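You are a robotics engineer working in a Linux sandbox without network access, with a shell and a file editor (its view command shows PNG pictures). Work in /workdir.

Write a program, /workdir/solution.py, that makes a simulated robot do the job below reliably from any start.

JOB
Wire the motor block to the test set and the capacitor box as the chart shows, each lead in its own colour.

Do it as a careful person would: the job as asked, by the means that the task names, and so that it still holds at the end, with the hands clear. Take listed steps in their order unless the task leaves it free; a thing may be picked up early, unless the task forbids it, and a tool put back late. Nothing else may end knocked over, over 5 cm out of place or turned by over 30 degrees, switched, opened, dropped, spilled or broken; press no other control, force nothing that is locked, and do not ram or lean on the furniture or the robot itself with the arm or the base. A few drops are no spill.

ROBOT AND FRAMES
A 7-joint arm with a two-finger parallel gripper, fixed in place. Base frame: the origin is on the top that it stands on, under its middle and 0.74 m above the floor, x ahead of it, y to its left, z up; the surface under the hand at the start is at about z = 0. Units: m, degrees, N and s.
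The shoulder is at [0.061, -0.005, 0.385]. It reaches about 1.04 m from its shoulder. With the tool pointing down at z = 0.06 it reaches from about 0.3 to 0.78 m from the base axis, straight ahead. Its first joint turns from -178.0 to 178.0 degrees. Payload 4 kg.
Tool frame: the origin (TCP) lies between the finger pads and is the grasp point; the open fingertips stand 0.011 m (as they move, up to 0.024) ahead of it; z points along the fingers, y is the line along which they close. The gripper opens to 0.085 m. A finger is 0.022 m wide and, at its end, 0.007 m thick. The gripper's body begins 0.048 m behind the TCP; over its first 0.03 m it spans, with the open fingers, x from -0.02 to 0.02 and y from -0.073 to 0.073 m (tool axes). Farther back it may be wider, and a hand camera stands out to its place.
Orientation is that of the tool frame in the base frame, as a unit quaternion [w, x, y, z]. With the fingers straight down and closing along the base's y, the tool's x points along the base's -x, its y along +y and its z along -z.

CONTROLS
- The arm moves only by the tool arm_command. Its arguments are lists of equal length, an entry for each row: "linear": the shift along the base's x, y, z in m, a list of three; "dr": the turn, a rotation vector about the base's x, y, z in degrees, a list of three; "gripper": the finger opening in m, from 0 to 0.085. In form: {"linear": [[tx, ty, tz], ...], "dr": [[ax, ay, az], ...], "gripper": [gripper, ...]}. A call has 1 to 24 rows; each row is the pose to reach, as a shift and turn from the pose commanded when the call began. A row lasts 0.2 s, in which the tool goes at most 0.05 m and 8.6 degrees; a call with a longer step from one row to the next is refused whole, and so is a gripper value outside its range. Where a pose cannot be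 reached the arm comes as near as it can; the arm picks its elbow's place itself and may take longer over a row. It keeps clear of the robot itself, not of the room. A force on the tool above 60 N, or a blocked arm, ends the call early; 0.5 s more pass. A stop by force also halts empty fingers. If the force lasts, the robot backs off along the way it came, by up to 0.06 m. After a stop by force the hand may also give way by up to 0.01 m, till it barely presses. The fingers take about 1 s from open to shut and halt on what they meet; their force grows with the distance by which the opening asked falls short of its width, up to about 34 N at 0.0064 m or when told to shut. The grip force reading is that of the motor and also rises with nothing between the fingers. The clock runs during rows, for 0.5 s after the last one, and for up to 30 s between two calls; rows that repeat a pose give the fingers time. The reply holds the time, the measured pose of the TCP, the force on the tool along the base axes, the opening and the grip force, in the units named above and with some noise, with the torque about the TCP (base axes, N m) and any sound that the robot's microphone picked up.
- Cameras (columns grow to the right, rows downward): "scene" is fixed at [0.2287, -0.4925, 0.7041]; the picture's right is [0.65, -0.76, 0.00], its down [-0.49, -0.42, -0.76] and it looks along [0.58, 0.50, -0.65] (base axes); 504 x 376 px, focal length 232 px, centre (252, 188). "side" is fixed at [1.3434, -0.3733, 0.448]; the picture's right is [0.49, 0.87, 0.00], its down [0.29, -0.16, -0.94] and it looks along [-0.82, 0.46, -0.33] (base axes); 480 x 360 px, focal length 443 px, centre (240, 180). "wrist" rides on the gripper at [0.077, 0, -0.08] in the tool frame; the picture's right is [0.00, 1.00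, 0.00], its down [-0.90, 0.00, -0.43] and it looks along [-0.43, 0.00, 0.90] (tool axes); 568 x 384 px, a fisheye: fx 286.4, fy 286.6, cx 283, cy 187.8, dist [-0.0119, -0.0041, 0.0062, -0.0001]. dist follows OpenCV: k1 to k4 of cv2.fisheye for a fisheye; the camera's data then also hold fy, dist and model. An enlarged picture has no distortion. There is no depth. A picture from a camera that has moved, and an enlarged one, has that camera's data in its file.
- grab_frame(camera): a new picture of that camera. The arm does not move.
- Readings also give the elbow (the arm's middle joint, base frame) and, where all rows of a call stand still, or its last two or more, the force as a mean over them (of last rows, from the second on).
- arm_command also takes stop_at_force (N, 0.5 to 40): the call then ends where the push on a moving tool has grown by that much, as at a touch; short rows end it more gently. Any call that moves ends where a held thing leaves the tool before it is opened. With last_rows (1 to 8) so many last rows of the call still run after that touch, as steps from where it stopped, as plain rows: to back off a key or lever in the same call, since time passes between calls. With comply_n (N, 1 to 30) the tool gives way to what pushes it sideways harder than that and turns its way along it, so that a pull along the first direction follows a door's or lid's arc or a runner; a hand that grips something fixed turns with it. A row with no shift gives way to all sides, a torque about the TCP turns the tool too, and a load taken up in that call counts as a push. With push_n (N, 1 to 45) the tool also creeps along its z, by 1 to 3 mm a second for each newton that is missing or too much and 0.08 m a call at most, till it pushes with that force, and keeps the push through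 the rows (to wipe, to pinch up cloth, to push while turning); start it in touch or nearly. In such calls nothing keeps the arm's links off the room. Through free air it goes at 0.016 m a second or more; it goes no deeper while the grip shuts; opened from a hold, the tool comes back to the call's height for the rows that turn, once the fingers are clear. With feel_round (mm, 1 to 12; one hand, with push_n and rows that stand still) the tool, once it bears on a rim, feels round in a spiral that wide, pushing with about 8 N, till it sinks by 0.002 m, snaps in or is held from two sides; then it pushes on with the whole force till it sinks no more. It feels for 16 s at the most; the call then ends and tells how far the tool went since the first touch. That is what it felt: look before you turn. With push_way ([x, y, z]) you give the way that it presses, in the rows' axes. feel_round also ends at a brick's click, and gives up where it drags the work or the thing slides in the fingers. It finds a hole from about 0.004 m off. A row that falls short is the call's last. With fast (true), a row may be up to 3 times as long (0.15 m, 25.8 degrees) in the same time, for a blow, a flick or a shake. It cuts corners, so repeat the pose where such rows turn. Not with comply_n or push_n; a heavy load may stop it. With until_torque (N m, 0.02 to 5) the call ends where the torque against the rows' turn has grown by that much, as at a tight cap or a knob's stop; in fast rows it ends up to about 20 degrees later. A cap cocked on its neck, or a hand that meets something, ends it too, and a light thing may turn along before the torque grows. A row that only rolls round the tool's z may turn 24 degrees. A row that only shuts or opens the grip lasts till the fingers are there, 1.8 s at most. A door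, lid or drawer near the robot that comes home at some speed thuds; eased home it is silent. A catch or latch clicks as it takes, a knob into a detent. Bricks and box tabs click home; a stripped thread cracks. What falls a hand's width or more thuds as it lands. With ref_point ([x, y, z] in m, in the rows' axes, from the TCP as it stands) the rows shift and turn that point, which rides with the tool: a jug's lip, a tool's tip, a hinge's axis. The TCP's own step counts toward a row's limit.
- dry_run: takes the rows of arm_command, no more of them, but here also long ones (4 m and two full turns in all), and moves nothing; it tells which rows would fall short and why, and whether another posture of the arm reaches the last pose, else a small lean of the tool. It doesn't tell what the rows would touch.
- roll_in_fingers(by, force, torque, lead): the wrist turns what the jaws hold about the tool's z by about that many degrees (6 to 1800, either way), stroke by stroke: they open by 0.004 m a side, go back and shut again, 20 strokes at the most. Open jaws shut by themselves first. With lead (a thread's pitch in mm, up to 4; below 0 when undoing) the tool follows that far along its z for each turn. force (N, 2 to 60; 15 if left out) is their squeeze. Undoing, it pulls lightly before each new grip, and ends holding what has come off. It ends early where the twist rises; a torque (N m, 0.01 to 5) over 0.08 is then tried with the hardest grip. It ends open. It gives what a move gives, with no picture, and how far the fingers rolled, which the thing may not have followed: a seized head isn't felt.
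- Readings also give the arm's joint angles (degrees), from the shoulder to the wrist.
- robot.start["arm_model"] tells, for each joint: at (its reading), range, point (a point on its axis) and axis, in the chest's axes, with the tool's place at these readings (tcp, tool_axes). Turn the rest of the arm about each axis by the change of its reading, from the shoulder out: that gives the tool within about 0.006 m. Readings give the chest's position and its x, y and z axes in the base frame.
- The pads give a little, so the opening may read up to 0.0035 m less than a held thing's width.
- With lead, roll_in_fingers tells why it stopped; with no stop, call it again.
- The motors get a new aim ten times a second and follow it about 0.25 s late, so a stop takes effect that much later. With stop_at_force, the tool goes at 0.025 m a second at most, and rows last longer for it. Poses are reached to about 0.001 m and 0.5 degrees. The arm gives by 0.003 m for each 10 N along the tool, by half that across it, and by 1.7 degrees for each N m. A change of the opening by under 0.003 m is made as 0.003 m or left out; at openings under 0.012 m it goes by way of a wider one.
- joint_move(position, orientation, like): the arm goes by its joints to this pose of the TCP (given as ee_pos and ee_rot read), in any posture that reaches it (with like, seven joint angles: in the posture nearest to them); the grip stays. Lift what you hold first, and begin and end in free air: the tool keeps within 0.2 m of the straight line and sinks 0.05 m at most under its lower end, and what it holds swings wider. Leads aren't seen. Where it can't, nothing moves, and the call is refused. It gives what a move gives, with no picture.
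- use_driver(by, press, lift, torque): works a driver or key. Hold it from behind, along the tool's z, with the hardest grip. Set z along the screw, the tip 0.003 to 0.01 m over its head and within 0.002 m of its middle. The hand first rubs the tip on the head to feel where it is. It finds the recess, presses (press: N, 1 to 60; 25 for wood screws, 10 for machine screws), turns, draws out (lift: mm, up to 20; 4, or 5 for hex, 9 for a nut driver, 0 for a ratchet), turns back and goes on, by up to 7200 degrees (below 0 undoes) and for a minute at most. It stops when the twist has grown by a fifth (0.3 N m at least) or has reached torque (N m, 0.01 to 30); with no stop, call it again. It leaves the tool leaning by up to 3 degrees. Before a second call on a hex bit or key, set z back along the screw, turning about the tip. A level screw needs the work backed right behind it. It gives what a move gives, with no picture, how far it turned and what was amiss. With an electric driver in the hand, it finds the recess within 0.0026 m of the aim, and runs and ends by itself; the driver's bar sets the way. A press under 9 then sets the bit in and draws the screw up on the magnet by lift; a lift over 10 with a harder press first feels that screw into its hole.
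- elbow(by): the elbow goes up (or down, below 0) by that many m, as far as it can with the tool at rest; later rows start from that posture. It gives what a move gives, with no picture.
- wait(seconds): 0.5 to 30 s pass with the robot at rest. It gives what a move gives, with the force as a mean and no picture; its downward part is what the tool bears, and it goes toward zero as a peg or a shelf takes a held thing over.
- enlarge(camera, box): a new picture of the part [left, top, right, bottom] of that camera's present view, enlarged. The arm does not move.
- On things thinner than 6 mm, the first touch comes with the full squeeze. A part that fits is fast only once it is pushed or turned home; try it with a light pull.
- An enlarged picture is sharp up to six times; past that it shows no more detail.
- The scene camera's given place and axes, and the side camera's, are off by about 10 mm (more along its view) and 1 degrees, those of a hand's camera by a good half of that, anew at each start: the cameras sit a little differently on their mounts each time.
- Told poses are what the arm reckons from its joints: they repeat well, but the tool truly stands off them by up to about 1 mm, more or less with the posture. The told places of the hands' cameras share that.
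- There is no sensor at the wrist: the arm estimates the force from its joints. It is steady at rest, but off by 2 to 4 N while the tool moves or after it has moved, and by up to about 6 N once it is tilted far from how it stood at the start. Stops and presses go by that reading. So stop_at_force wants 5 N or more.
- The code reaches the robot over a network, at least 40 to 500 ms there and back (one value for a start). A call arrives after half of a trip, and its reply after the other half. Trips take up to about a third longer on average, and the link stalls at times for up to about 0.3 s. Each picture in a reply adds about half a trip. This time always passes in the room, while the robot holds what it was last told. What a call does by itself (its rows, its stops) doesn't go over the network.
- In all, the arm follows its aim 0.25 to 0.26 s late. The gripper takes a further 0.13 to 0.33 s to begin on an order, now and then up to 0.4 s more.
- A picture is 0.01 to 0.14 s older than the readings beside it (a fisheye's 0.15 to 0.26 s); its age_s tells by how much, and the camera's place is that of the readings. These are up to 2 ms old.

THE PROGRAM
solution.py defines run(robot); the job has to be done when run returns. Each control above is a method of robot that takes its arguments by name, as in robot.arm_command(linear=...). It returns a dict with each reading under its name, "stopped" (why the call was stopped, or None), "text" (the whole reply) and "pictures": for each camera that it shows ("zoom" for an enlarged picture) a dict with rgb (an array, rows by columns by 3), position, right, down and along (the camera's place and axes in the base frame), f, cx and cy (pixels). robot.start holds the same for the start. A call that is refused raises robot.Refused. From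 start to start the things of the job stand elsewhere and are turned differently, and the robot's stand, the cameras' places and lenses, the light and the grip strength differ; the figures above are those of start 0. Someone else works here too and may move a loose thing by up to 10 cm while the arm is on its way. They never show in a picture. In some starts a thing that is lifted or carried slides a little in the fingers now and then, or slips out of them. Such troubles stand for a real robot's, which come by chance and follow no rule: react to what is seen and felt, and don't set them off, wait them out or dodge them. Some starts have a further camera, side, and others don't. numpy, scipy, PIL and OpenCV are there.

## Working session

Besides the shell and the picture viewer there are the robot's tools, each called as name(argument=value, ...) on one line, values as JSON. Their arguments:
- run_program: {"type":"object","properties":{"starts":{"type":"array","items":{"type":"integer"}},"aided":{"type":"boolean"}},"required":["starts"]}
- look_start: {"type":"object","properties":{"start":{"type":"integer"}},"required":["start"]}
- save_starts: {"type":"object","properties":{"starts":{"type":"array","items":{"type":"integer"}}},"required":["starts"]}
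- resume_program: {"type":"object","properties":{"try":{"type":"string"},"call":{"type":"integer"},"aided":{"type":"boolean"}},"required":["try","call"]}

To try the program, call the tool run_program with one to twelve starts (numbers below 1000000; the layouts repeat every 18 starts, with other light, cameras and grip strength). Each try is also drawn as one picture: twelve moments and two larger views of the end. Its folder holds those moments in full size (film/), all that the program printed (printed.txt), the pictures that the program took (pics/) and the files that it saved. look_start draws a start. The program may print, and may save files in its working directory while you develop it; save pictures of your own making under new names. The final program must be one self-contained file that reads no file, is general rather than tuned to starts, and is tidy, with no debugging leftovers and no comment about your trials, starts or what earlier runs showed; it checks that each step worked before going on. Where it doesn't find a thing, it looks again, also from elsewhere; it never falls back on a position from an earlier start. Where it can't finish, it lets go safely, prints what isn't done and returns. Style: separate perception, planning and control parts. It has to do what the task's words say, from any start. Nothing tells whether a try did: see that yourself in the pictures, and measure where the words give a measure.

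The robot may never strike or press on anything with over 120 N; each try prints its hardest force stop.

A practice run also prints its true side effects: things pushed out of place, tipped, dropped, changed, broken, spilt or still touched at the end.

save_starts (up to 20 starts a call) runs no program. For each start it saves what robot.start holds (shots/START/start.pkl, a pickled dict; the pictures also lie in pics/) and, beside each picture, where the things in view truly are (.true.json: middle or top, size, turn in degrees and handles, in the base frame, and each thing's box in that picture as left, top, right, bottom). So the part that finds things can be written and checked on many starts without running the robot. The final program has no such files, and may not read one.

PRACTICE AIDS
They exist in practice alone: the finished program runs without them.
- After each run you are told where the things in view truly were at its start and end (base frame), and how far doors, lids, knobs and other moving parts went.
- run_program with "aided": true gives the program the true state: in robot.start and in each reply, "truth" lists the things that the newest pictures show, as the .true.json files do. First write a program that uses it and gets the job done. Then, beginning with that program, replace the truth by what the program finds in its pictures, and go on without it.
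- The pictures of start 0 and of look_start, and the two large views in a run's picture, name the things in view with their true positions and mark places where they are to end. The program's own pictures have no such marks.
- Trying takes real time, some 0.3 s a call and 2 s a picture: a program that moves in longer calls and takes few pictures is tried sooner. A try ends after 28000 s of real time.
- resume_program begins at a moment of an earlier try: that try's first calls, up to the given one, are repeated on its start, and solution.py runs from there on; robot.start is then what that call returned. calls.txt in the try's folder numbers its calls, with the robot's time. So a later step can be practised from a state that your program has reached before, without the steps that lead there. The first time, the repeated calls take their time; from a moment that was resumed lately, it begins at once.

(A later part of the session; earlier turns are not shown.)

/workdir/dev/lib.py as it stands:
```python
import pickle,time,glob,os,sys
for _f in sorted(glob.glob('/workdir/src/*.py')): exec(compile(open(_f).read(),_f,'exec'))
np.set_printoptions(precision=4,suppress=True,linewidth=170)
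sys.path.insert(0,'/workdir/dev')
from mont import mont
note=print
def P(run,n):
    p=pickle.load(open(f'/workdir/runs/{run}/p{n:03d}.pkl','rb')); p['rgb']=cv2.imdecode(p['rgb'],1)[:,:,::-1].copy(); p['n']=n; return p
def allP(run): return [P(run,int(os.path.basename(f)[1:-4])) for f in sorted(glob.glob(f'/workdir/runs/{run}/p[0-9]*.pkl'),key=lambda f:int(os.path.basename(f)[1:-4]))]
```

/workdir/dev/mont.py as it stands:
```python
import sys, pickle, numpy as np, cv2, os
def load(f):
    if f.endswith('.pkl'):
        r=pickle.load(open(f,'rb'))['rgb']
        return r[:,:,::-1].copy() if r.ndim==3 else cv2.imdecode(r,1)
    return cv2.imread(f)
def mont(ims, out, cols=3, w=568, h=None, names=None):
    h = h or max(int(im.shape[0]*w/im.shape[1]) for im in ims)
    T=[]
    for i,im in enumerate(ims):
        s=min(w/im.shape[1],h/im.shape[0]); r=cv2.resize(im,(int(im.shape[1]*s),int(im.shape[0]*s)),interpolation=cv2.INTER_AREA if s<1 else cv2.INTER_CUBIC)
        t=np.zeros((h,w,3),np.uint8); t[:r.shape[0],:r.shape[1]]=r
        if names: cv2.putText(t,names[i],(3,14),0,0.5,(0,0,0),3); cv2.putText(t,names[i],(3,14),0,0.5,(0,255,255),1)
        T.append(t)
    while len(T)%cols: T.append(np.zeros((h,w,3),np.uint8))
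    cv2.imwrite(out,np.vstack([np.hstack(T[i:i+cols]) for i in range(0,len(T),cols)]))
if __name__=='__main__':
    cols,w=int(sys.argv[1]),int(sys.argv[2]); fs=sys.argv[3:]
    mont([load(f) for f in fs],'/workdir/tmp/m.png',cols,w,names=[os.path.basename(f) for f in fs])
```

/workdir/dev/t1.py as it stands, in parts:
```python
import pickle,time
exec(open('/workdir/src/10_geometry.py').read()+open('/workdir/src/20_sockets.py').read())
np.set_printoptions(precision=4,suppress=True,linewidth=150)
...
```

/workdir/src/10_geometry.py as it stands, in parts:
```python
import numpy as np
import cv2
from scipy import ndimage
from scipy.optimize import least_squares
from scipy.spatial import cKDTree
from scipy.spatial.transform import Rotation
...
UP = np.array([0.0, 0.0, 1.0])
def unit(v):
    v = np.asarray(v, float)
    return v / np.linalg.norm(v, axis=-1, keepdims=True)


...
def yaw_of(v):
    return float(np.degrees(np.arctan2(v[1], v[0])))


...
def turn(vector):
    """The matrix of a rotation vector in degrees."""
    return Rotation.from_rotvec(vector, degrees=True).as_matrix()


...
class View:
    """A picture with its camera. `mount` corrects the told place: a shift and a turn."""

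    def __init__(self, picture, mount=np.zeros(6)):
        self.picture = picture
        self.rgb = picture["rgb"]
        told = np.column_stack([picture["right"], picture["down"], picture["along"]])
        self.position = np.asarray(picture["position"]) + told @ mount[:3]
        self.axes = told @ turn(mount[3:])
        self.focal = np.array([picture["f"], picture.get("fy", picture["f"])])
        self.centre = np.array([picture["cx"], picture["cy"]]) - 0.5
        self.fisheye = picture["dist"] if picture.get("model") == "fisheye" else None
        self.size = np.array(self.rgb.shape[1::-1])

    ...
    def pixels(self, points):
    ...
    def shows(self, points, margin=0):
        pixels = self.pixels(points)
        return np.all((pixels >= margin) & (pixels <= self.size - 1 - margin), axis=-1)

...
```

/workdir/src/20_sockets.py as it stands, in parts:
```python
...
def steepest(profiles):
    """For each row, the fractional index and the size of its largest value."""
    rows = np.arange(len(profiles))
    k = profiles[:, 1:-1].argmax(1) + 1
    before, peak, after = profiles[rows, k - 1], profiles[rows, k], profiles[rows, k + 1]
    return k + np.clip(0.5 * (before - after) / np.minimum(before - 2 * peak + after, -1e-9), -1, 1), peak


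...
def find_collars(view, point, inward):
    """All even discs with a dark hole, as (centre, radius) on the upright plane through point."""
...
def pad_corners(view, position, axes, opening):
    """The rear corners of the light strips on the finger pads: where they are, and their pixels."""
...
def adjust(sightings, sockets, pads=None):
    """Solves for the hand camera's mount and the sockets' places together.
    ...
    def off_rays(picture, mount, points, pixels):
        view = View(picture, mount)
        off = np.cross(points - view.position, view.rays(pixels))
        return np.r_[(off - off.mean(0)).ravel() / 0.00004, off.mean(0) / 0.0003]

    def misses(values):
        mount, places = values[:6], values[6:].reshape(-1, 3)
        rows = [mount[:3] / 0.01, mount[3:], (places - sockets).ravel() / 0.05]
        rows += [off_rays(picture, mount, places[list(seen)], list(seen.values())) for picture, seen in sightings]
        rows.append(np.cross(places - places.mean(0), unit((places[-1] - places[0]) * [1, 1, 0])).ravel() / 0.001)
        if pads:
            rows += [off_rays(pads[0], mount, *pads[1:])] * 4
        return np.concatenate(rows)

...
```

View /workdir/tmp/m.png

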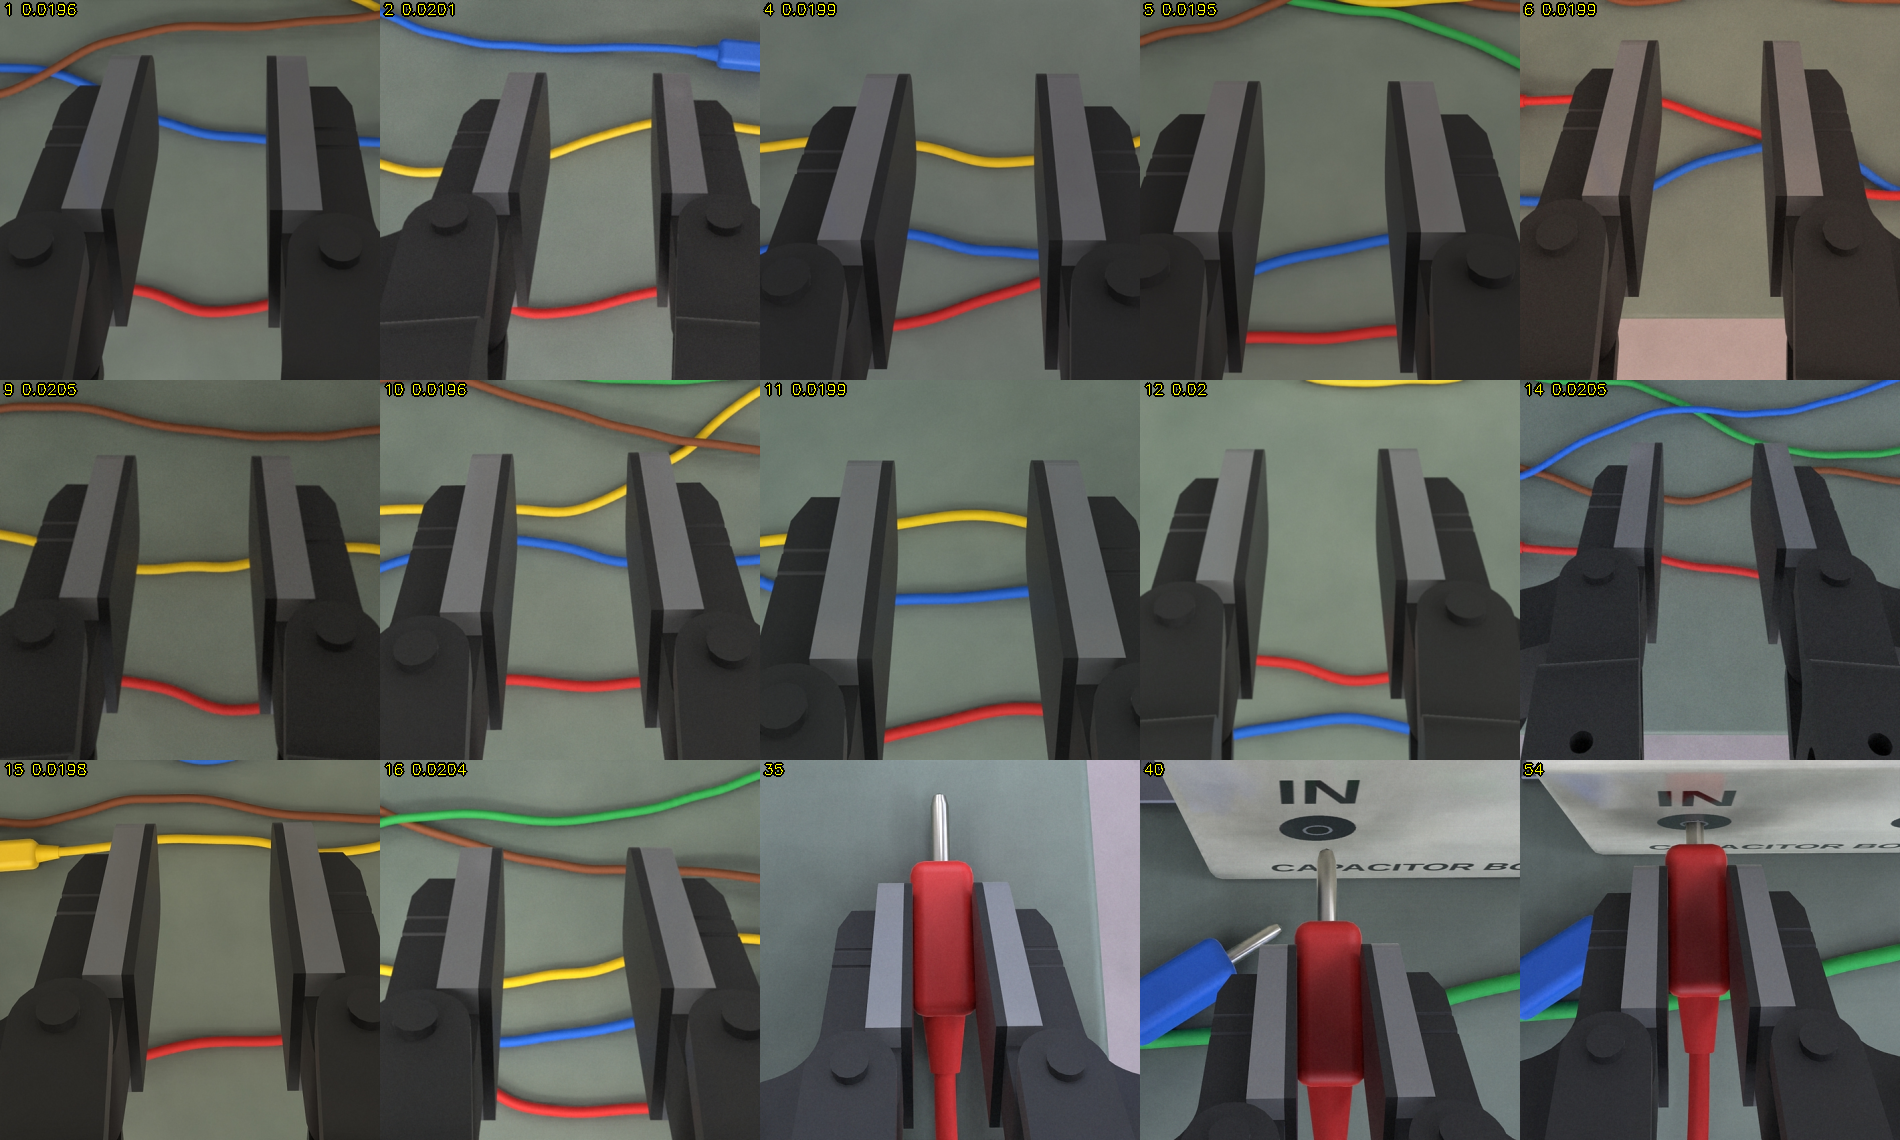

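```bash
cd /workdir && cat > dev/t5.py <<'E'
exec(open('/workdir/dev/lib.py').read())
note=lambda *a:None
out={}
for s in (1,2,4,5,6,9,10,11,12,14,15,16):
    run=f'008_start{s}'
    m,S,n=pickle.load(open(f'/workdir/runs/{run}/cal.pkl','rb'))
    ps=[p for p in allP(run) if p['n']<=n and p['rgb'].shape[0]==568]
    inward=np.array([0,np.sign(unit(np.cross(UP,S[-1]-S[0]))[1]),0])
    sight=[]
    for p in ps:
        if abs(p['gap']-0.02)<0.002: continue
        v=View(p,m); seen={}
        for c,r in find_collars(v,S.mean(0),inward):
            d=np.linalg.norm(S-c,axis=1)
            if d.min()<0.015 and 0.006<r<0.01: seen[int(d.argmin())]=v.pixels(c)
        if seen: sight.append((p,seen))
    pp=[p for p in ps if abs(p['gap']-0.02)<0.002][0]
    out[s]=(sight,pp,m,S)
    R=Rotation.from_quat(np.roll(pp['ee_rot'],-1)).as_matrix()
    m2,S2=adjust(sight,S)
    print(s,'told',(np.array(pp['position'])-pp['ee_pos'])@R,np.array(pp['along'])@R,'\n  old',m,S[:,1].mean().round(4),S[:,2].mean().round(4),'\n  new',m2,S2[:,1].mean().round(4),S2[:,2].mean().round(4),len(sight))
pickle.dump(out,open('/workdir/tmp/sight.pkl','wb'))
E
python3 dev/t5.py
```

```text
1 told [ 0.0779 -0.0002 -0.0793] [-0.4306  0.0005  0.9026] 
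  old [ 0.0048 -0.0031 -0.0034 -0.3936 -0.0056 -0.4226] -0.0514 0.0452 
  new [ 0.0081 -0.002  -0.0002 -0.2588 -0.7209 -0.0442] -0.0512 0.0447 13
2 told [ 0.0775  0.0011 -0.0797] [-0.4298 -0.0009  0.9029] 
  old [ 0.0045  0.0064  0.0109  0.2937  0.6219 -0.2305] -0.001 0.0445 
  new [ 0.0045  0.0061 -0.0079  0.2546  0.5657 -0.1136] -0.0013 0.0445 13
4 told [ 0.0768  0.0009 -0.0803] [-0.4314 -0.0003  0.9022] 
  old [ 0.004  -0.0034  0.0027  0.4793 -0.2339  0.0551] 0.1492 0.0461 
  new [ 0.0054 -0.0009  0.002   0.9477 -0.4948  0.1091] 0.1488 0.046 13
5 told [ 0.0776 -0.0012 -0.0793] [-0.4311  0.0001  0.9023] 
  old [ 0.0033  0.006  -0.0048  0.1053 -0.3408 -0.116 ] 0.151 0.0449 
  new [ 0.0012  0.0067 -0.0017  0.2719  0.0628 -0.1856] 0.151 0.0448 13
6 told [ 0.0777 -0.0012 -0.0794] [-0.4326 -0.0014  0.9016] 
  old [ 0.0046 -0.0106  0.0005 -0.252   0.4761 -0.5584] 0.1507 0.0453 
  new [ 0.0027 -0.0101  0.0012 -0.1017  0.8241 -0.4521] 0.1507 0.0454 13
9 told [ 0.0761 -0.0001 -0.081 ] [-0.4284 -0.0008  0.9035] 
  old [ 0.0026 -0.0032 -0.0039 -0.3413 -0.1065 -0.2249] -0.0995 0.0444 
  new [ 0.0025 -0.0006 -0.0053  0.0773 -0.148  -0.2329] -0.0989 0.0442 13
10 told [ 0.0763 -0.0005 -0.0813] [-0.4308  0.0006  0.9024] 
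  old [ 0.001  -0.0078 -0.0011 -1.0459  0.0809  0.7671] 0.1492 0.0448 
  new [ 0.0003 -0.0033 -0.0003 -0.1656  0.2137  0.6225] 0.1484 0.0448 13
11 told [ 0.0774  0.0014 -0.0796] [-0.4302  0.0002  0.9027] 
  old [-0.0035 -0.0079  0.0049  0.0993  0.6325 -0.269 ] -0.1003 0.0452 
  new [-0.0017 -0.0064  0.0054  0.3576  0.3103 -0.0106] -0.1001 0.0451 13
12 told [ 0.078  -0.0006 -0.0793] [-0.4316 -0.0006  0.9021] 
  old [ 0.0011  0.0033 -0.0148  0.3958 -0.2594  0.3797] 0.1504 0.0454 
  new [ 0.0006  0.0032 -0.014   0.4016 -0.2136  0.3437] 0.1506 0.0454 13
14 told [ 0.0763 -0.0003 -0.0806] [-0.4303  0.0017  0.9028] 
  old [-0.0024  0.0041  0.0254 -0.3119 -0.5388 -0.3422] 0.1497 0.0451 
  new [-0.0035  0.0048 -0.0132 -0.3083 -0.3815 -0.2346] 0.1487 0.0455 12
15 told [ 0.0773  0.0016 -0.0802] [-0.429   0.0029  0.9033] 
  old [-0.0009 -0.0029 -0.0009 -0.2913  0.2844  0.3933] 0.15 0.0454 
  new [ 0.0015 -0.0016 -0.0012 -0.0668 -0.1495  0.5723] 0.1498 0.0453 13
16 told [ 0.0763  0.0001 -0.0807] [-0.4294 -0.0011  0.9032] 
  old [-0.0052  0.0046 -0.0036  0.1583  0.0673 -0.0948] -0.0995 0.0452 
  new [-0.0047  0.0065 -0.0043  0.4321 -0.0728  0.0493] -0.099 0.0448 13
```

```bash
cd /workdir && python3 - <<'E'
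import re
s=open('src/20_sockets.py').read()
s=s.replace("""        return np.r_[(off - off.mean(0)).ravel() / 0.00004, off.mean(0) / 0.0003]
""","""        off /= np.linalg.norm(points.mean(0) - picture["position"])
        return np.r_[(off - off.mean(0)).ravel() / 0.0004, off.mean(0) / 0.002]
""").replace("rows += [off_rays(pads[0], mount, *pads[1:])] * 4","rows += [off_rays(pads[0], mount, *pads[1:])] * 2")
open('src/20_sockets.py','w').write(s)
E
cat > dev/t6.py <<'E'
exec(open('/workdir/dev/lib.py').read())
def note(*a): print('   cost',round(a[1],1),a[2])
D=pickle.load(open('/workdir/tmp/sight.pkl','rb')); cal={}
for s,(sight,pp,m,S) in D.items():
    R=Rotation.from_quat(np.roll(pp['ee_rot'],-1)).as_matrix()
    print(s)
    m2,S2=adjust(sight,S)
    pads=pad_corners(View(pp,m2),np.array(pp['ee_pos']),R,0.02)
    m3,S3=adjust(sight,S2,(pp,*pads))
    print('  ',S3[[0,5,9],1],S3[[0,3,4,7,8,9],2])
    cal[s]=(m3,S3)
pickle.dump(cal,open('/workdir/tmp/cal8.pkl','wb'))
E
python3 dev/t6.py
```

```text
1
   cost 7.6 [ 0.0082 -0.002  -0.0004 -0.2624 -0.7262 -0.0403]
   cost 18.0 [ 0.0088 -0.003  -0.0032 -0.3522 -0.7735 -0.02  ]
   [-0.0506 -0.0511 -0.0511] [0.0463 0.0465 0.0461 0.0465 0.0468 0.0466]
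2
   cost 6.4 [ 0.0054  0.0069 -0.0112  0.2517  0.4968 -0.0879]
   cost 19.2 [ 0.0039  0.0053 -0.0133  0.0883  0.6838 -0.1104]
   [-0.0001 -0.0001  0.0003] [0.0464 0.0464 0.046  0.0459 0.0462 0.0462]
4
   cost 4.2 [ 0.0054 -0.001   0.002   0.9323 -0.4857  0.1116]
   cost 16.1 [ 0.0041 -0.0028  0.0025  0.8765 -0.355   0.0972]
   [0.1509 0.1502 0.1496] [0.0466 0.0465 0.0465 0.0464 0.0464 0.0465]
5
   cost 3.4 [ 0.0013  0.0068 -0.002   0.2582  0.0373 -0.1844]
   cost 19.7 [ 0.0032  0.006  -0.0048  0.1055 -0.1971 -0.1682]
   [0.1501 0.1505 0.1507] [0.0456 0.0458 0.0454 0.0456 0.0456 0.0455]
6
   cost 6.1 [ 0.0027 -0.0098  0.0013 -0.1104  0.8186 -0.4577]
   cost 15.9 [ 0.0046 -0.0105  0.0005 -0.1914  0.623  -0.4208]
   [0.1504 0.1507 0.1506] [0.0459 0.0456 0.0454 0.0454 0.0455 0.0453]
9
   cost 11.0 [ 0.0024 -0.0005 -0.0053  0.0771 -0.1399 -0.2371]
   cost 24.7 [ 0.003  -0.0029 -0.005  -0.0265 -0.2027 -0.224 ]
   [-0.1005 -0.1004 -0.1006] [0.0442 0.0447 0.0448 0.045  0.0451 0.0451]
10
   cost 3.8 [ 0.0004 -0.0033 -0.0003 -0.17    0.2029  0.6207]
   cost 24.4 [ 0.0007 -0.0067 -0.0015 -0.3603  0.1464  0.6497]
   [0.1504 0.1501 0.1499] [0.0463 0.0465 0.0464 0.0464 0.0463 0.0464]
11
   cost 2.5 [-0.0017 -0.0065  0.0055  0.3557  0.3042 -0.0058]
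   cost 11.1 [-0.0033 -0.0076  0.0048  0.2507  0.4745 -0.0429]
   [-0.1003 -0.1004 -0.1003] [0.0453 0.0456 0.0455 0.0457 0.0459 0.046 ]
12
   cost 3.4 [ 0.0006  0.0033 -0.014   0.4025 -0.2017  0.3435]
   cost 6.4 [ 0.0014  0.0032 -0.0148  0.3653 -0.2994  0.3514]
   [0.1504 0.1504 0.1499] [0.0458 0.0458 0.0454 0.0452 0.0456 0.0455]
14
   cost 7.6 [-0.0033  0.005  -0.0095 -0.1968 -0.435  -0.2564]
   cost 22.1 [-0.0042  0.002  -0.0091 -0.4901 -0.3271 -0.2651]
   [0.1504 0.1502 0.1496] [0.0466 0.0469 0.0465 0.0465 0.0466 0.0467]
15
   cost 3.2 [ 0.0016 -0.0017 -0.0012 -0.0726 -0.1543  0.5729]
   cost 20.7 [-0.0007 -0.0025 -0.001  -0.0612  0.0553  0.5448]
   [0.1508 0.1507 0.1507] [0.0454 0.0458 0.0455 0.0459 0.0457 0.0458]
16
   cost 2.9 [-0.0046  0.0066 -0.0042  0.4353 -0.0731  0.0616]
   cost 9.9 [-0.0049  0.0049 -0.0037  0.3582 -0.0335  0.0525]
   [-0.1001 -0.1001 -0.1002] [0.0452 0.0452 0.0453 0.0453 0.0452 0.0451]
```

```bash
cd /workdir && cat > /tmp/a.py <<'E'
exec(open('/workdir/dev/lib.py').read())
cal=pickle.load(open('/workdir/tmp/cal8.pkl','rb'))
ims=[];names=[]
for s in cal:
    run=f'008_start{s}'
    _,_,n=pickle.load(open(f'/workdir/runs/{run}/cal.pkl','rb')); m,S=cal[s]
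    ps=[p for p in allP(run) if p['n']>n and p['rgb'].shape[0]==568]
    meds=[np.median(p['rgb'].reshape(-1,3),0) for p in ps]
    print(s,'chart',np.percentile(ps[0]['rgb'].reshape(-1,3),75,axis=0),[ (np.round(x/x[1],2)[[0,2]].tolist(),int(x[1])) for x in meds[1:7]])
    px=np.concatenate([cv2.GaussianBlur(p['rgb'].astype(np.float32),(0,0),0.7)[130:470].reshape(-1,3) for p in ps[1:4]]+[p['rgb'][::2,::2].reshape(-1,3) for p in ps[4:]])
    med=np.median(px,0); q=px/med*np.array([0.93,1,0.93])
    mx=q.max(1)+0.1; a=(q[:,0]-(q[:,1]+q[:,2])/2)/mx; b=(q[:,1]-q[:,2])*0.866/mx
    im=np.zeros((400,400,3),np.uint8); im[np.clip((200-b*200).astype(int),0,399),np.clip((200+a*200).astype(int),0,399)]=px[:,::-1]
    for h in (10,33,80,175,290): cv2.line(im,(200,200),(int(200+200*np.cos(np.radians(h))),int(200-200*np.sin(np.radians(h)))),(255,255,255),1)
    cv2.circle(im,(200,200),50,(255,255,255),1)
    ims.append(im); names.append(str(s))
mont(ims,'/workdir/tmp/m.png',4,400,400,names)
E
python3 /tmp/a.py
```

```text
1 chart [216. 210. 204.] [([0.96, 0.9], 97), ([0.94, 0.9], 103), ([0.93, 0.91], 117), ([0.91, 0.91], 105), ([0.93, 0.95], 97), ([0.96, 0.94], 106)]
2 chart [238. 230. 227.] [([0.97, 0.92], 114), ([0.96, 0.93], 116), ([0.94, 0.94], 125), ([0.91, 0.96], 98), ([0.96, 0.95], 112), ([0.97, 0.89], 103)]
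4 chart [199. 192. 191.] [([0.95, 0.95], 111), ([0.96, 0.93], 111), ([0.95, 0.95], 133), ([0.94, 0.93], 104), ([0.95, 0.92], 123), ([0.97, 0.93], 105)]
5 chart [200. 191. 184.] [([0.96, 0.91], 116), ([0.97, 0.89], 118), ([0.97, 0.92], 135), ([0.96, 0.91], 127), ([1.0, 0.9], 122), ([0.96, 0.86], 129)]
6 chart [244. 217. 199.] [([1.03, 0.86], 129), ([1.06, 0.85], 121), ([1.05, 0.88], 150), ([1.04, 0.86], 132), ([1.08, 0.85], 127), ([1.04, 0.85], 130)]
9 chart [213. 205. 196.] [([0.95, 0.87], 84), ([0.96, 0.88], 94), ([0.94, 0.88], 119), ([0.92, 0.89], 91), ([0.98, 0.89], 88), ([0.96, 0.86], 90)]
10 chart [216. 213. 207.] [([0.94, 0.91], 121), ([0.95, 0.9], 115), ([0.95, 0.93], 153), ([0.94, 0.89], 133), ([0.94, 0.85], 143), ([0.93, 0.86], 122)]
11 chart [209. 211. 204.] [([0.92, 0.91], 107), ([0.9, 0.9], 113), ([0.9, 0.92], 133), ([0.89, 0.92], 112), ([0.9, 0.93], 107), ([0.92, 0.92], 112)]
12 chart [180. 180. 170.] [([0.92, 0.9], 134), ([0.93, 0.87], 135), ([0.92, 0.9], 154), ([0.92, 0.89], 146), ([0.92, 0.86], 141), ([0.94, 0.89], 129)]
14 chart [228. 231. 237.] [([0.9, 1.0], 100), ([0.91, 0.98], 103), ([0.91, 0.98], 127), ([0.9, 0.96], 109), ([0.93, 0.96], 110), ([0.91, 0.96], 105)]
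15 chart [210. 202. 187.] [([0.97, 0.88], 116), ([0.97, 0.86], 114), ([0.96, 0.86], 133), ([0.96, 0.86], 111), ([0.99, 0.85], 108), ([0.95, 0.84], 110)]
16 chart [224. 220. 215.] [([0.94, 0.9], 123), ([0.94, 0.91], 127), ([0.94, 0.92], 142), ([0.92, 0.91], 141), ([0.92, 0.94], 138), ([0.88, 0.88], 127)]
```

View /workdir/tmp/m.png

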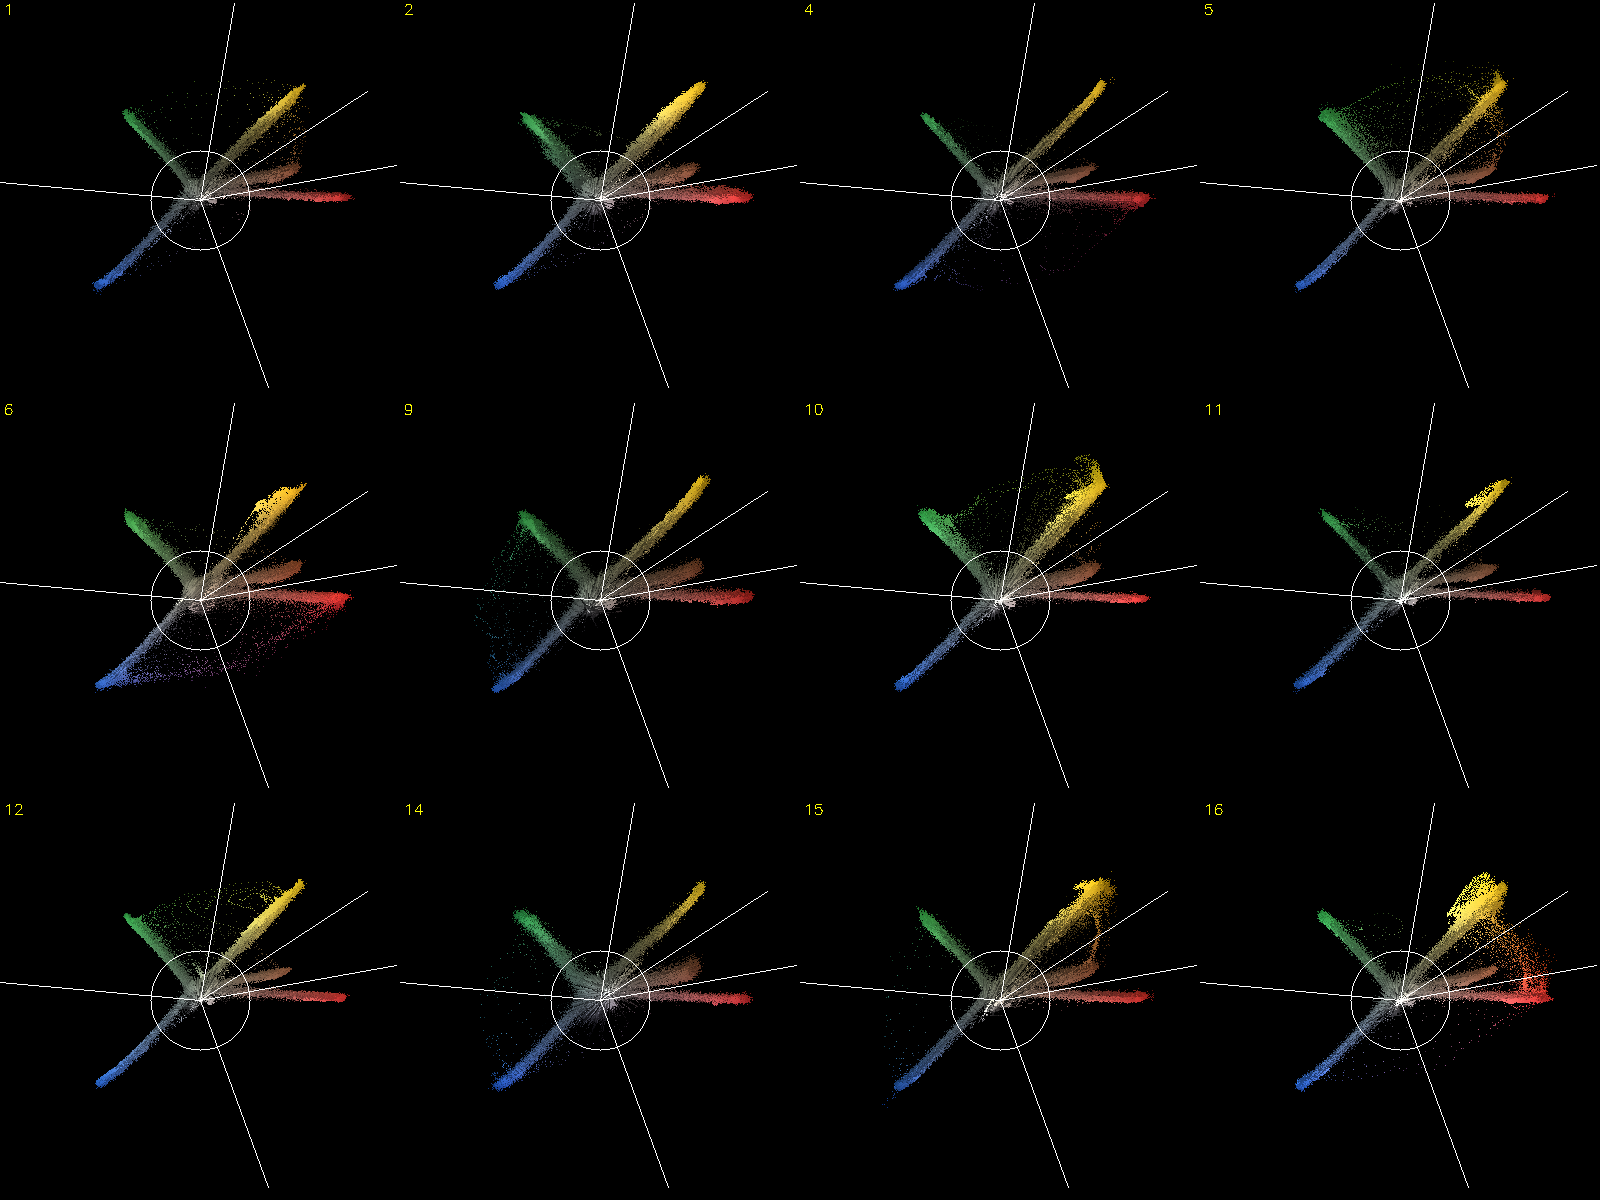

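```bash
cd /workdir && cat > src/15_colours.py <<'E'
# ======================================================================
# Perception: colours
# ======================================================================

COLOURS = ("red", "brown", "yellow", "green", "blue")
HUES = np.exp(1j * np.radians([1, 18, 47, 132, 221]))
BARE, UNSEEN = -1, -2


def white_of(rgb):
    """The colour cast, from the light and nearly neutral parts of a picture."""
    pixels = rgb.reshape(-1, 3).astype(float)
    pixels = pixels[(pixels.max(1) < 250) & (pixels.min(1) >= 0.72 * pixels.max(1))]
    white = np.median(pixels[pixels[:, 1] >= np.percentile(pixels[:, 1], 60)], axis=0) + 1
    return white / white.mean()


def chroma_of(view):
    """Each pixel's hue and colourfulness as a complex number, and its brightness."""
    rgb = cv2.GaussianBlur(view.rgb / view.white, (0, 0), 0.6)
    return rgb @ np.exp(2j * np.pi * np.arange(3) / 3), rgb.max(2)


def labels_of(view):
    """Each pixel's lead colour, or BARE. Blurred edges take the hue of what they border."""
    chroma, brightness = chroma_of(view)
    saturation = np.abs(chroma) / (brightness + 20)
    core = ndimage.gaussian_filter(chroma * saturation ** 2, 1.2)
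    labels = np.argmax((core[..., None] / HUES).real, axis=-1)
    labels[saturation < 0.27] = BARE
    for colour in range(len(COLOURS)):
        own = labels == colour
        labels[own & ~ndimage.binary_opening(own, np.ones((2, 2)))] = UNSEEN
    return labels


E
cat > src/30_leads.py <<'E'
# ======================================================================
# Perception: leads and plugs
# ======================================================================

PIN_LENGTH, BODY_LENGTH, BODY_WIDTH, BODY_ROUNDING = 0.016, 0.030, 0.013, 0.003
BOOT_LENGTH, BOOT_RADII, CABLE_RADIUS, CABLE_LENGTH = 0.011, (0.0038, 0.0026), 0.002, 0.46


@dataclass
class Plug:
    """`front` is where the pin leaves the body; the first axis runs along the pin."""
    colour: int
    front: np.ndarray
    axes: np.ndarray
    score: float = 1.0

    @property
    def way(self):
        return self.axes[:, 0]

    @property
    def middle(self):
        return self.at(-BODY_LENGTH / 2)

    def at(self, along, aside=0.0):
        return self.front + np.multiply.outer(along, self.way) + np.multiply.outer(aside, self.axes[:, 1])


class Plan:
    """The lead colours on a level patch, as seen from above; a cell is a millimetre."""
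    CELL = 0.001

    def __init__(self, views, corners, height):
        self.origin = np.r_[np.min(corners, axis=0)[:2], height]
        shape = np.ceil(np.ptp(corners, axis=0)[:2] / self.CELL).astype(int)
        self.points = self.point(np.moveaxis(np.indices(shape), 0, -1))
        self.labels, nearest = np.full(shape, UNSEEN), np.full(shape, np.inf)
        for view in views:
            distance = np.linalg.norm(self.points - view.position, axis=-1)
            better = view.shows(self.points) & (distance < nearest)
            columns, rows = np.rint(view.pixels(self.points[better])).astype(int).T
            self.labels[better], nearest[better] = labels_of(view)[rows, columns], distance[better]

    def point(self, cells):
        return self.origin + self.CELL * np.asarray(cells) @ np.eye(2, 3)

    def read(self, points, layer=None, outside=UNSEEN):
        layer = self.labels if layer is None else layer
        cells = np.moveaxis((np.asarray(points) - self.origin)[..., :2] / self.CELL, -1, 0)
        return ndimage.map_coordinates(layer, cells, order=0, cval=outside)


def patch(along, aside):
    """All pairs of two lists of millimetres, as level offsets."""
    return np.array([[a, b, 0.0] for a in along for b in aside]) / 1000


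def find_plugs(plan, colour, least=0.55):
    """Plugs of one colour, best first: a full body, free flanks, a boot behind and none in front."""
    own = plan.labels == colour
    value = np.where(own, 1.0, np.where(plan.labels == BARE, 0.0, 0.4))
    parts = [(patch(range(-13, 14, 2), (-5, -2, 2, 5)), 1.0), (patch(range(-12, 13, 3), (-8.5, 8.5)), -0.5),
             (patch((-18, -21, -24, -27), (-1, 1)), 0.3), (patch((17.5, 20, 23), (-4, -1, 1, 4)), -0.3),
             (patch((-18, -21), (-6, 6)), -0.15)]
    offsets = np.vstack([points for points, _ in parts])
    weights = np.concatenate([np.full(len(points), weight / len(points)) for points, weight in parts])
    centres = plan.points[ndimage.uniform_filter(value, 11) > 0.72]
    frames = turn(np.outer(np.arange(0, 360, 4), UP))
    scores = np.array([plan.read(centres[:, None] + offsets @ axes.T, value, 0.4) @ weights - 0.3 for axes in frames])
    plugs = []
    while scores.size and scores.max() > least:
        best, cell = np.unravel_index(scores.argmax(), scores.shape)
        near = np.linalg.norm(centres - centres[cell], axis=1) < 0.012
        alike = frames[:, :, 0] @ frames[best, :, 0] > 0.9
        turns, cells = np.nonzero((scores > scores.max() - 0.04) & near & alike[:, None])
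        axes = turn(yaw_of(frames[turns, :, 0].mean(0)) * UP)
        plugs.append(Plug(colour, centres[cells].mean(0) + BODY_LENGTH / 2 * axes[:, 0], axes, scores.max()))
        scores[:, np.all(np.abs((centres - centres[cell]) @ axes) < [0.025, 0.010, 1], axis=1)] = 0
    return plugs


def plug_shape():
    """Surface points of a plug's body and of its boot, each convex, in the plug's axes."""
    lat, lon = np.meshgrid(np.radians(np.arange(-82.5, 90, 15)), np.radians(np.arange(7.5, 360, 15)))
    ball = np.stack([np.sin(lat), np.cos(lat) * np.cos(lon), np.cos(lat) * np.sin(lon)], -1).reshape(-1, 3)
    core = np.array([BODY_LENGTH, BODY_WIDTH, BODY_WIDTH]) / 2 - BODY_ROUNDING
    ring = np.c_[np.zeros(len(lon)), np.cos(lon[:, 0]), np.sin(lon[:, 0])]
    return (np.sign(ball) * core + BODY_ROUNDING * ball - [BODY_LENGTH / 2, 0, 0],
            np.vstack([ring * BOOT_RADII[0] - [BODY_LENGTH, 0, 0],
                       ring * BOOT_RADII[1] - [BODY_LENGTH + BOOT_LENGTH, 0, 0]]))


def plug_outline(view, plug):
    """Evenly spaced points of a plug's outline (in its axes), with their outward normals in the picture."""
    points, normals = [], []
    for is_boot, shape in enumerate(plug_shape()):
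        pixels = view.pixels(plug.front + shape @ plug.axes.T)
        hull = ConvexHull(pixels).vertices
        sides = pixels[np.roll(hull, -1)] - pixels[hull]
        run = np.r_[0, np.cumsum(np.linalg.norm(sides, axis=1))]
        place = np.interp(np.linspace(0, run[-1], 36 if is_boot else 100, endpoint=False), run, np.arange(len(run)))
        side, share = place.astype(int), place[:, None] % 1
        point = shape[hull[side]] * (1 - share) + shape[np.roll(hull, -1)[side]] * share
        if is_boot:
            free = np.abs(point[:, 0] + BODY_LENGTH + BOOT_LENGTH / 2) < BOOT_LENGTH / 2 - 0.0015
        else:
            across = unit(np.cross(plug.way, plug.front - view.position)) @ plug.axes
            free = (point[:, 0] > -BODY_LENGTH / 2) | (np.abs(point @ across) > BOOT_RADII[0] + 0.0007)
        points.append(point[free])
        normals.append(unit(sides[side][free] @ [[0, -1], [1, 0]]))
    return np.vstack(points), np.vstack(normals)


def plug_edges(view, tint, plug, reach):
    """Seeks the colour's edge across a plug's expected outline; the points, normals and pixels found."""
    points, normals = plug_outline(view, plug)
    scale = view.focal[0] / ((plug.middle - view.position) @ view.axes[:, 2])
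    steps = np.arange(-reach * scale - 2, reach * scale + 2, 0.5)
    expected = view.pixels(plug.front + points @ plug.axes.T)
    probes = (expected[:, None] + steps[:, None] * normals[:, None]).astype(np.float32)
    values = cv2.remap(tint, probes[..., 0], probes[..., 1], cv2.INTER_LINEAR, borderMode=cv2.BORDER_REPLICATE)
    falls = -ndimage.gaussian_filter1d(values, 1.5, axis=1, order=1, mode="nearest")
    beyond = np.c_[values[:, 6:], np.repeat(values[:, -1:], 6, axis=1)]
    index, size = steepest(falls * (beyond < 0.45 * values.max(1, keepdims=True)))
    found = size > max(0.02 * np.median(values.max(1)), 0.5)
    pixels = expected + np.interp(index, np.arange(len(steps)), steps)[:, None] * normals
    return points[found], normals[found] / scale, pixels[found], len(points)


def fit_plug(views, guess, slack):
    """Fits the plug's outline in the views. `slack` tells how far the guess may be off, along and
    about each of its axes. The score is the share of the outline that was found in place."""
    tints = []
    for view in views:
        chroma = chroma_of(view)[0] / HUES[guess.colour]
        tints.append(np.maximum(chroma.real - 2.5 * np.maximum(np.abs(chroma.imag) - 8, 0), 0).astype(np.float32))

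    def posed(change):
        axes = guess.axes @ turn(change[3:])
        return Plug(guess.colour, guess.middle + guess.axes @ change[:3] + BODY_LENGTH / 2 * axes[:, 0], axes)

    def misses(change):
        plug = posed(change)
        return np.concatenate([((view.pixels(plug.front + points @ plug.axes.T) - pixels) * normals).sum(1)
                               for view, (points, normals, pixels, _) in zip(views, edges)])

    change = np.zeros(6)
    for reach in (0.004, 0.002, 0.001, 0.0006):
        edges = [plug_edges(view, tint, posed(change), reach) for view, tint in zip(views, tints)]
        change = least_squares(lambda c: np.r_[np.arctan(misses(c) * 4 / reach) * 2, c / slack], change,
                               x_scale=[0.001] * 3 + [2.0] * 3, max_nfev=15).x
    plug = posed(change)
    plug.score = np.sum(np.abs(misses(change)) < 0.0004) / sum(count for *_, count in edges)
    return plug


E
python3 - <<'E'
s=open('/workdir/src/10_geometry.py').read()
s=s.replace("import numpy as np\nimport cv2\n","from dataclasses import dataclass\n\nimport cv2\nimport numpy as np\n").replace("import cKDTree","import ConvexHull, cKDTree")
s=s.replace("def __init__(self, picture, mount=np.zeros(6)):\n        self.picture = picture","def __init__(self, picture, mount=np.zeros(6), white=np.ones(3)):\n        self.picture, self.white = picture, white")
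open('/workdir/src/10_geometry.py','w').write(s)
E
cat > dev/t7.py <<'E'
exec(open('/workdir/dev/lib.py').read())
cal=pickle.load(open('/workdir/tmp/cal8.pkl','rb'))
PAL=np.array([[40,40,230],[40,80,140],[40,220,240],[60,180,60],[230,100,40],[60,60,60],[150,150,150]],np.uint8)
ims=[];names=[]
for s in cal:
    run=f'008_start{s}'
    _,_,n=pickle.load(open(f'/workdir/runs/{run}/cal.pkl','rb')); m,S=cal[s]
    ps=[p for p in allP(run) if p['n']>n and p['rgb'].shape[0]==568]
    w=white_of(ps[0]['rgb']); inward=unit(np.cross(UP,S[-1]-S[0])); right=np.cross(inward,UP); O=S.mean(0)
    t=time.time()
    plan=Plan([View(p,m,w) for p in ps[1:4]],[O+a*right-b*inward for a in(-.5,.5) for b in(-.08,.3)],0.008)
    pl=[q for c in range(5) for q in find_plugs(plan,c)]
    T={}
    for p in allP(run):
        for x in p['truth'] or []:
            if 'plug' in x['name'] and p['n']>n: T[(x['name'],round(x['centre'][0],1))]=x
    errs=[min([np.linalg.norm((np.array(x['centre'])-q.at(-0.012))[:2]) for x in T.values() if x['name'].startswith(COLOURS[q.colour])])*1000 for q in pl]
    print(s,w.round(2),round(time.time()-t,1),[(COLOURS[q.colour][:2],round(float(q.score),2),round(float(e),1)) for q,e in zip(pl,errs)])
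    im=np.ascontiguousarray(PAL[plan.labels.T])
    for q in pl:
        a,b=[tuple(((x-plan.origin)[:2]*1000).astype(int).tolist()) for x in(q.middle,q.at(0.016))]; cv2.arrowedLine(im,a,b,(255,255,255),1)
    ims.append(im);names.append(str(s))
mont(ims[:],'/workdir/tmp/m.png',2,900,None,names)
E
python3 dev/t7.py
```

```text
1 [1.03 1.   0.97] 1.3 [('re', 0.78, 6.1), ('re', 0.75, 3.2), ('br', 1.0, 1.8), ('br', 1.0, 1.6), ('ye', 1.0, 3.1), ('ye', 0.74, 2.8), ('ye', 0.71, 43.9), ('gr', 1.0, 3.1), ('gr', 1.0, 2.4), ('bl', 0.9, 3.8), ('bl', 0.78, 1.7), ('bl', 0.58, 27.8)]
2 [1.03 0.99 0.98] 1.3 [('re', 0.75, 0.8), ('re', 0.74, 2.3), ('br', 0.98, 1.4), ('br', 0.9, 0.1), ('ye', 0.89, 2.0), ('ye', 0.72, 1.5), ('gr', 1.0, 1.4), ('gr', 1.0, 2.0), ('bl', 1.0, 1.3), ('bl', 0.96, 1.4)]
4 [1.02 0.99 0.99] 1.3 [('re', 0.75, 0.4), ('re', 0.75, 1.6), ('br', 1.0, 1.8), ('br', 0.9, 0.9), ('ye', 0.92, 2.0), ('ye', 0.86, 0.8), ('gr', 1.0, 0.4), ('gr', 1.0, 0.8), ('bl', 0.81, 3.7), ('bl', 0.8, 1.4)]
5 [1.04 1.   0.96] 1.3 [('re', 0.77, 2.9), ('re', 0.75, 3.0), ('br', 1.0, 3.0), ('br', 0.98, 1.3), ('ye', 1.0, 2.0), ('ye', 0.93, 2.7), ('gr', 1.0, 0.9), ('gr', 0.91, 1.4), ('bl', 0.94, 1.5), ('bl', 0.83, 1.2)]
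6 [1.11 0.98 0.91] 1.3 [('re', 0.83, 2.4), ('re', 0.73, 3.1), ('br', 1.0, 1.9), ('br', 1.0, 0.5), ('ye', 0.96, 1.0), ('ye', 0.86, 2.6), ('gr', 1.0, 0.7), ('gr', 1.0, 2.9), ('bl', 0.75, 1.5), ('bl', 0.73, 2.5)]
9 [1.04 1.   0.96] 1.2 [('re', 0.78, 1.0), ('re', 0.63, 23.4), ('br', 1.0, 0.2), ('br', 1.0, 0.9), ('ye', 0.81, 0.3), ('ye', 0.77, 3.4), ('gr', 1.0, 0.8), ('gr', 1.0, 0.7), ('bl', 1.0, 0.6), ('bl', 0.88, 0.2)]
10 [1.02 1.   0.98] 1.3 [('re', 0.75, 1.4), ('re', 0.74, 0.6), ('br', 1.0, 1.7), ('br', 1.0, 1.2), ('ye', 1.0, 1.9), ('ye', 0.88, 1.7), ('gr', 1.0, 0.5), ('gr', 0.97, 1.3), ('bl', 0.83, 2.6), ('bl', 0.83, 1.2)]
11 [1.   1.01 0.98] 1.3 [('re', 0.73, 2.0), ('re', 0.72, 1.6), ('br', 1.0, 0.2), ('br', 1.0, 0.8), ('ye', 0.83, 0.9), ('ye', 0.75, 1.5), ('gr', 1.0, 2.0), ('gr', 1.0, 0.6), ('bl', 0.83, 1.3), ('bl', 0.77, 2.0)]
12 [1.03 1.02 0.95] 1.2 [('re', 0.75, 2.4), ('re', 0.68, 22.9), ('br', 1.0, 1.4), ('br', 1.0, 1.1), ('ye', 1.0, 1.0), ('ye', 1.0, 0.9), ('gr', 1.0, 0.5), ('gr', 1.0, 1.2), ('bl', 0.75, 1.9), ('bl', 0.74, 1.1)]
14 [0.98 1.   1.02] 1.2 [('re', 0.85, 1.6), ('br', 1.0, 0.8), ('br', 1.0, 1.7), ('ye', 0.96, 1.2), ('ye', 0.91, 1.9), ('gr', 1.0, 1.5), ('gr', 1.0, 0.9), ('bl', 1.0, 0.9), ('bl', 0.83, 2.6)]
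15 [1.05 1.01 0.94] 1.2 [('re', 0.75, 2.2), ('re', 0.73, 4.7), ('br', 1.0, 1.7), ('br', 0.94, 1.8), ('ye', 0.88, 0.5), ('ye', 0.8, 2.8), ('gr', 1.0, 1.0), ('gr', 1.0, 1.0), ('bl', 1.0, 1.7), ('bl', 1.0, 2.4)]
16 [1.02 1.   0.98] 1.1 [('re', 0.81, 4.2), ('re', 0.71, 0.6), ('br', 1.0, 0.7), ('br', 1.0, 1.0), ('ye', 0.71, 1.1), ('ye', 0.56, 28.3), ('gr', 1.0, 0.1), ('gr', 1.0, 0.2), ('bl', 0.95, 0.7)]
```

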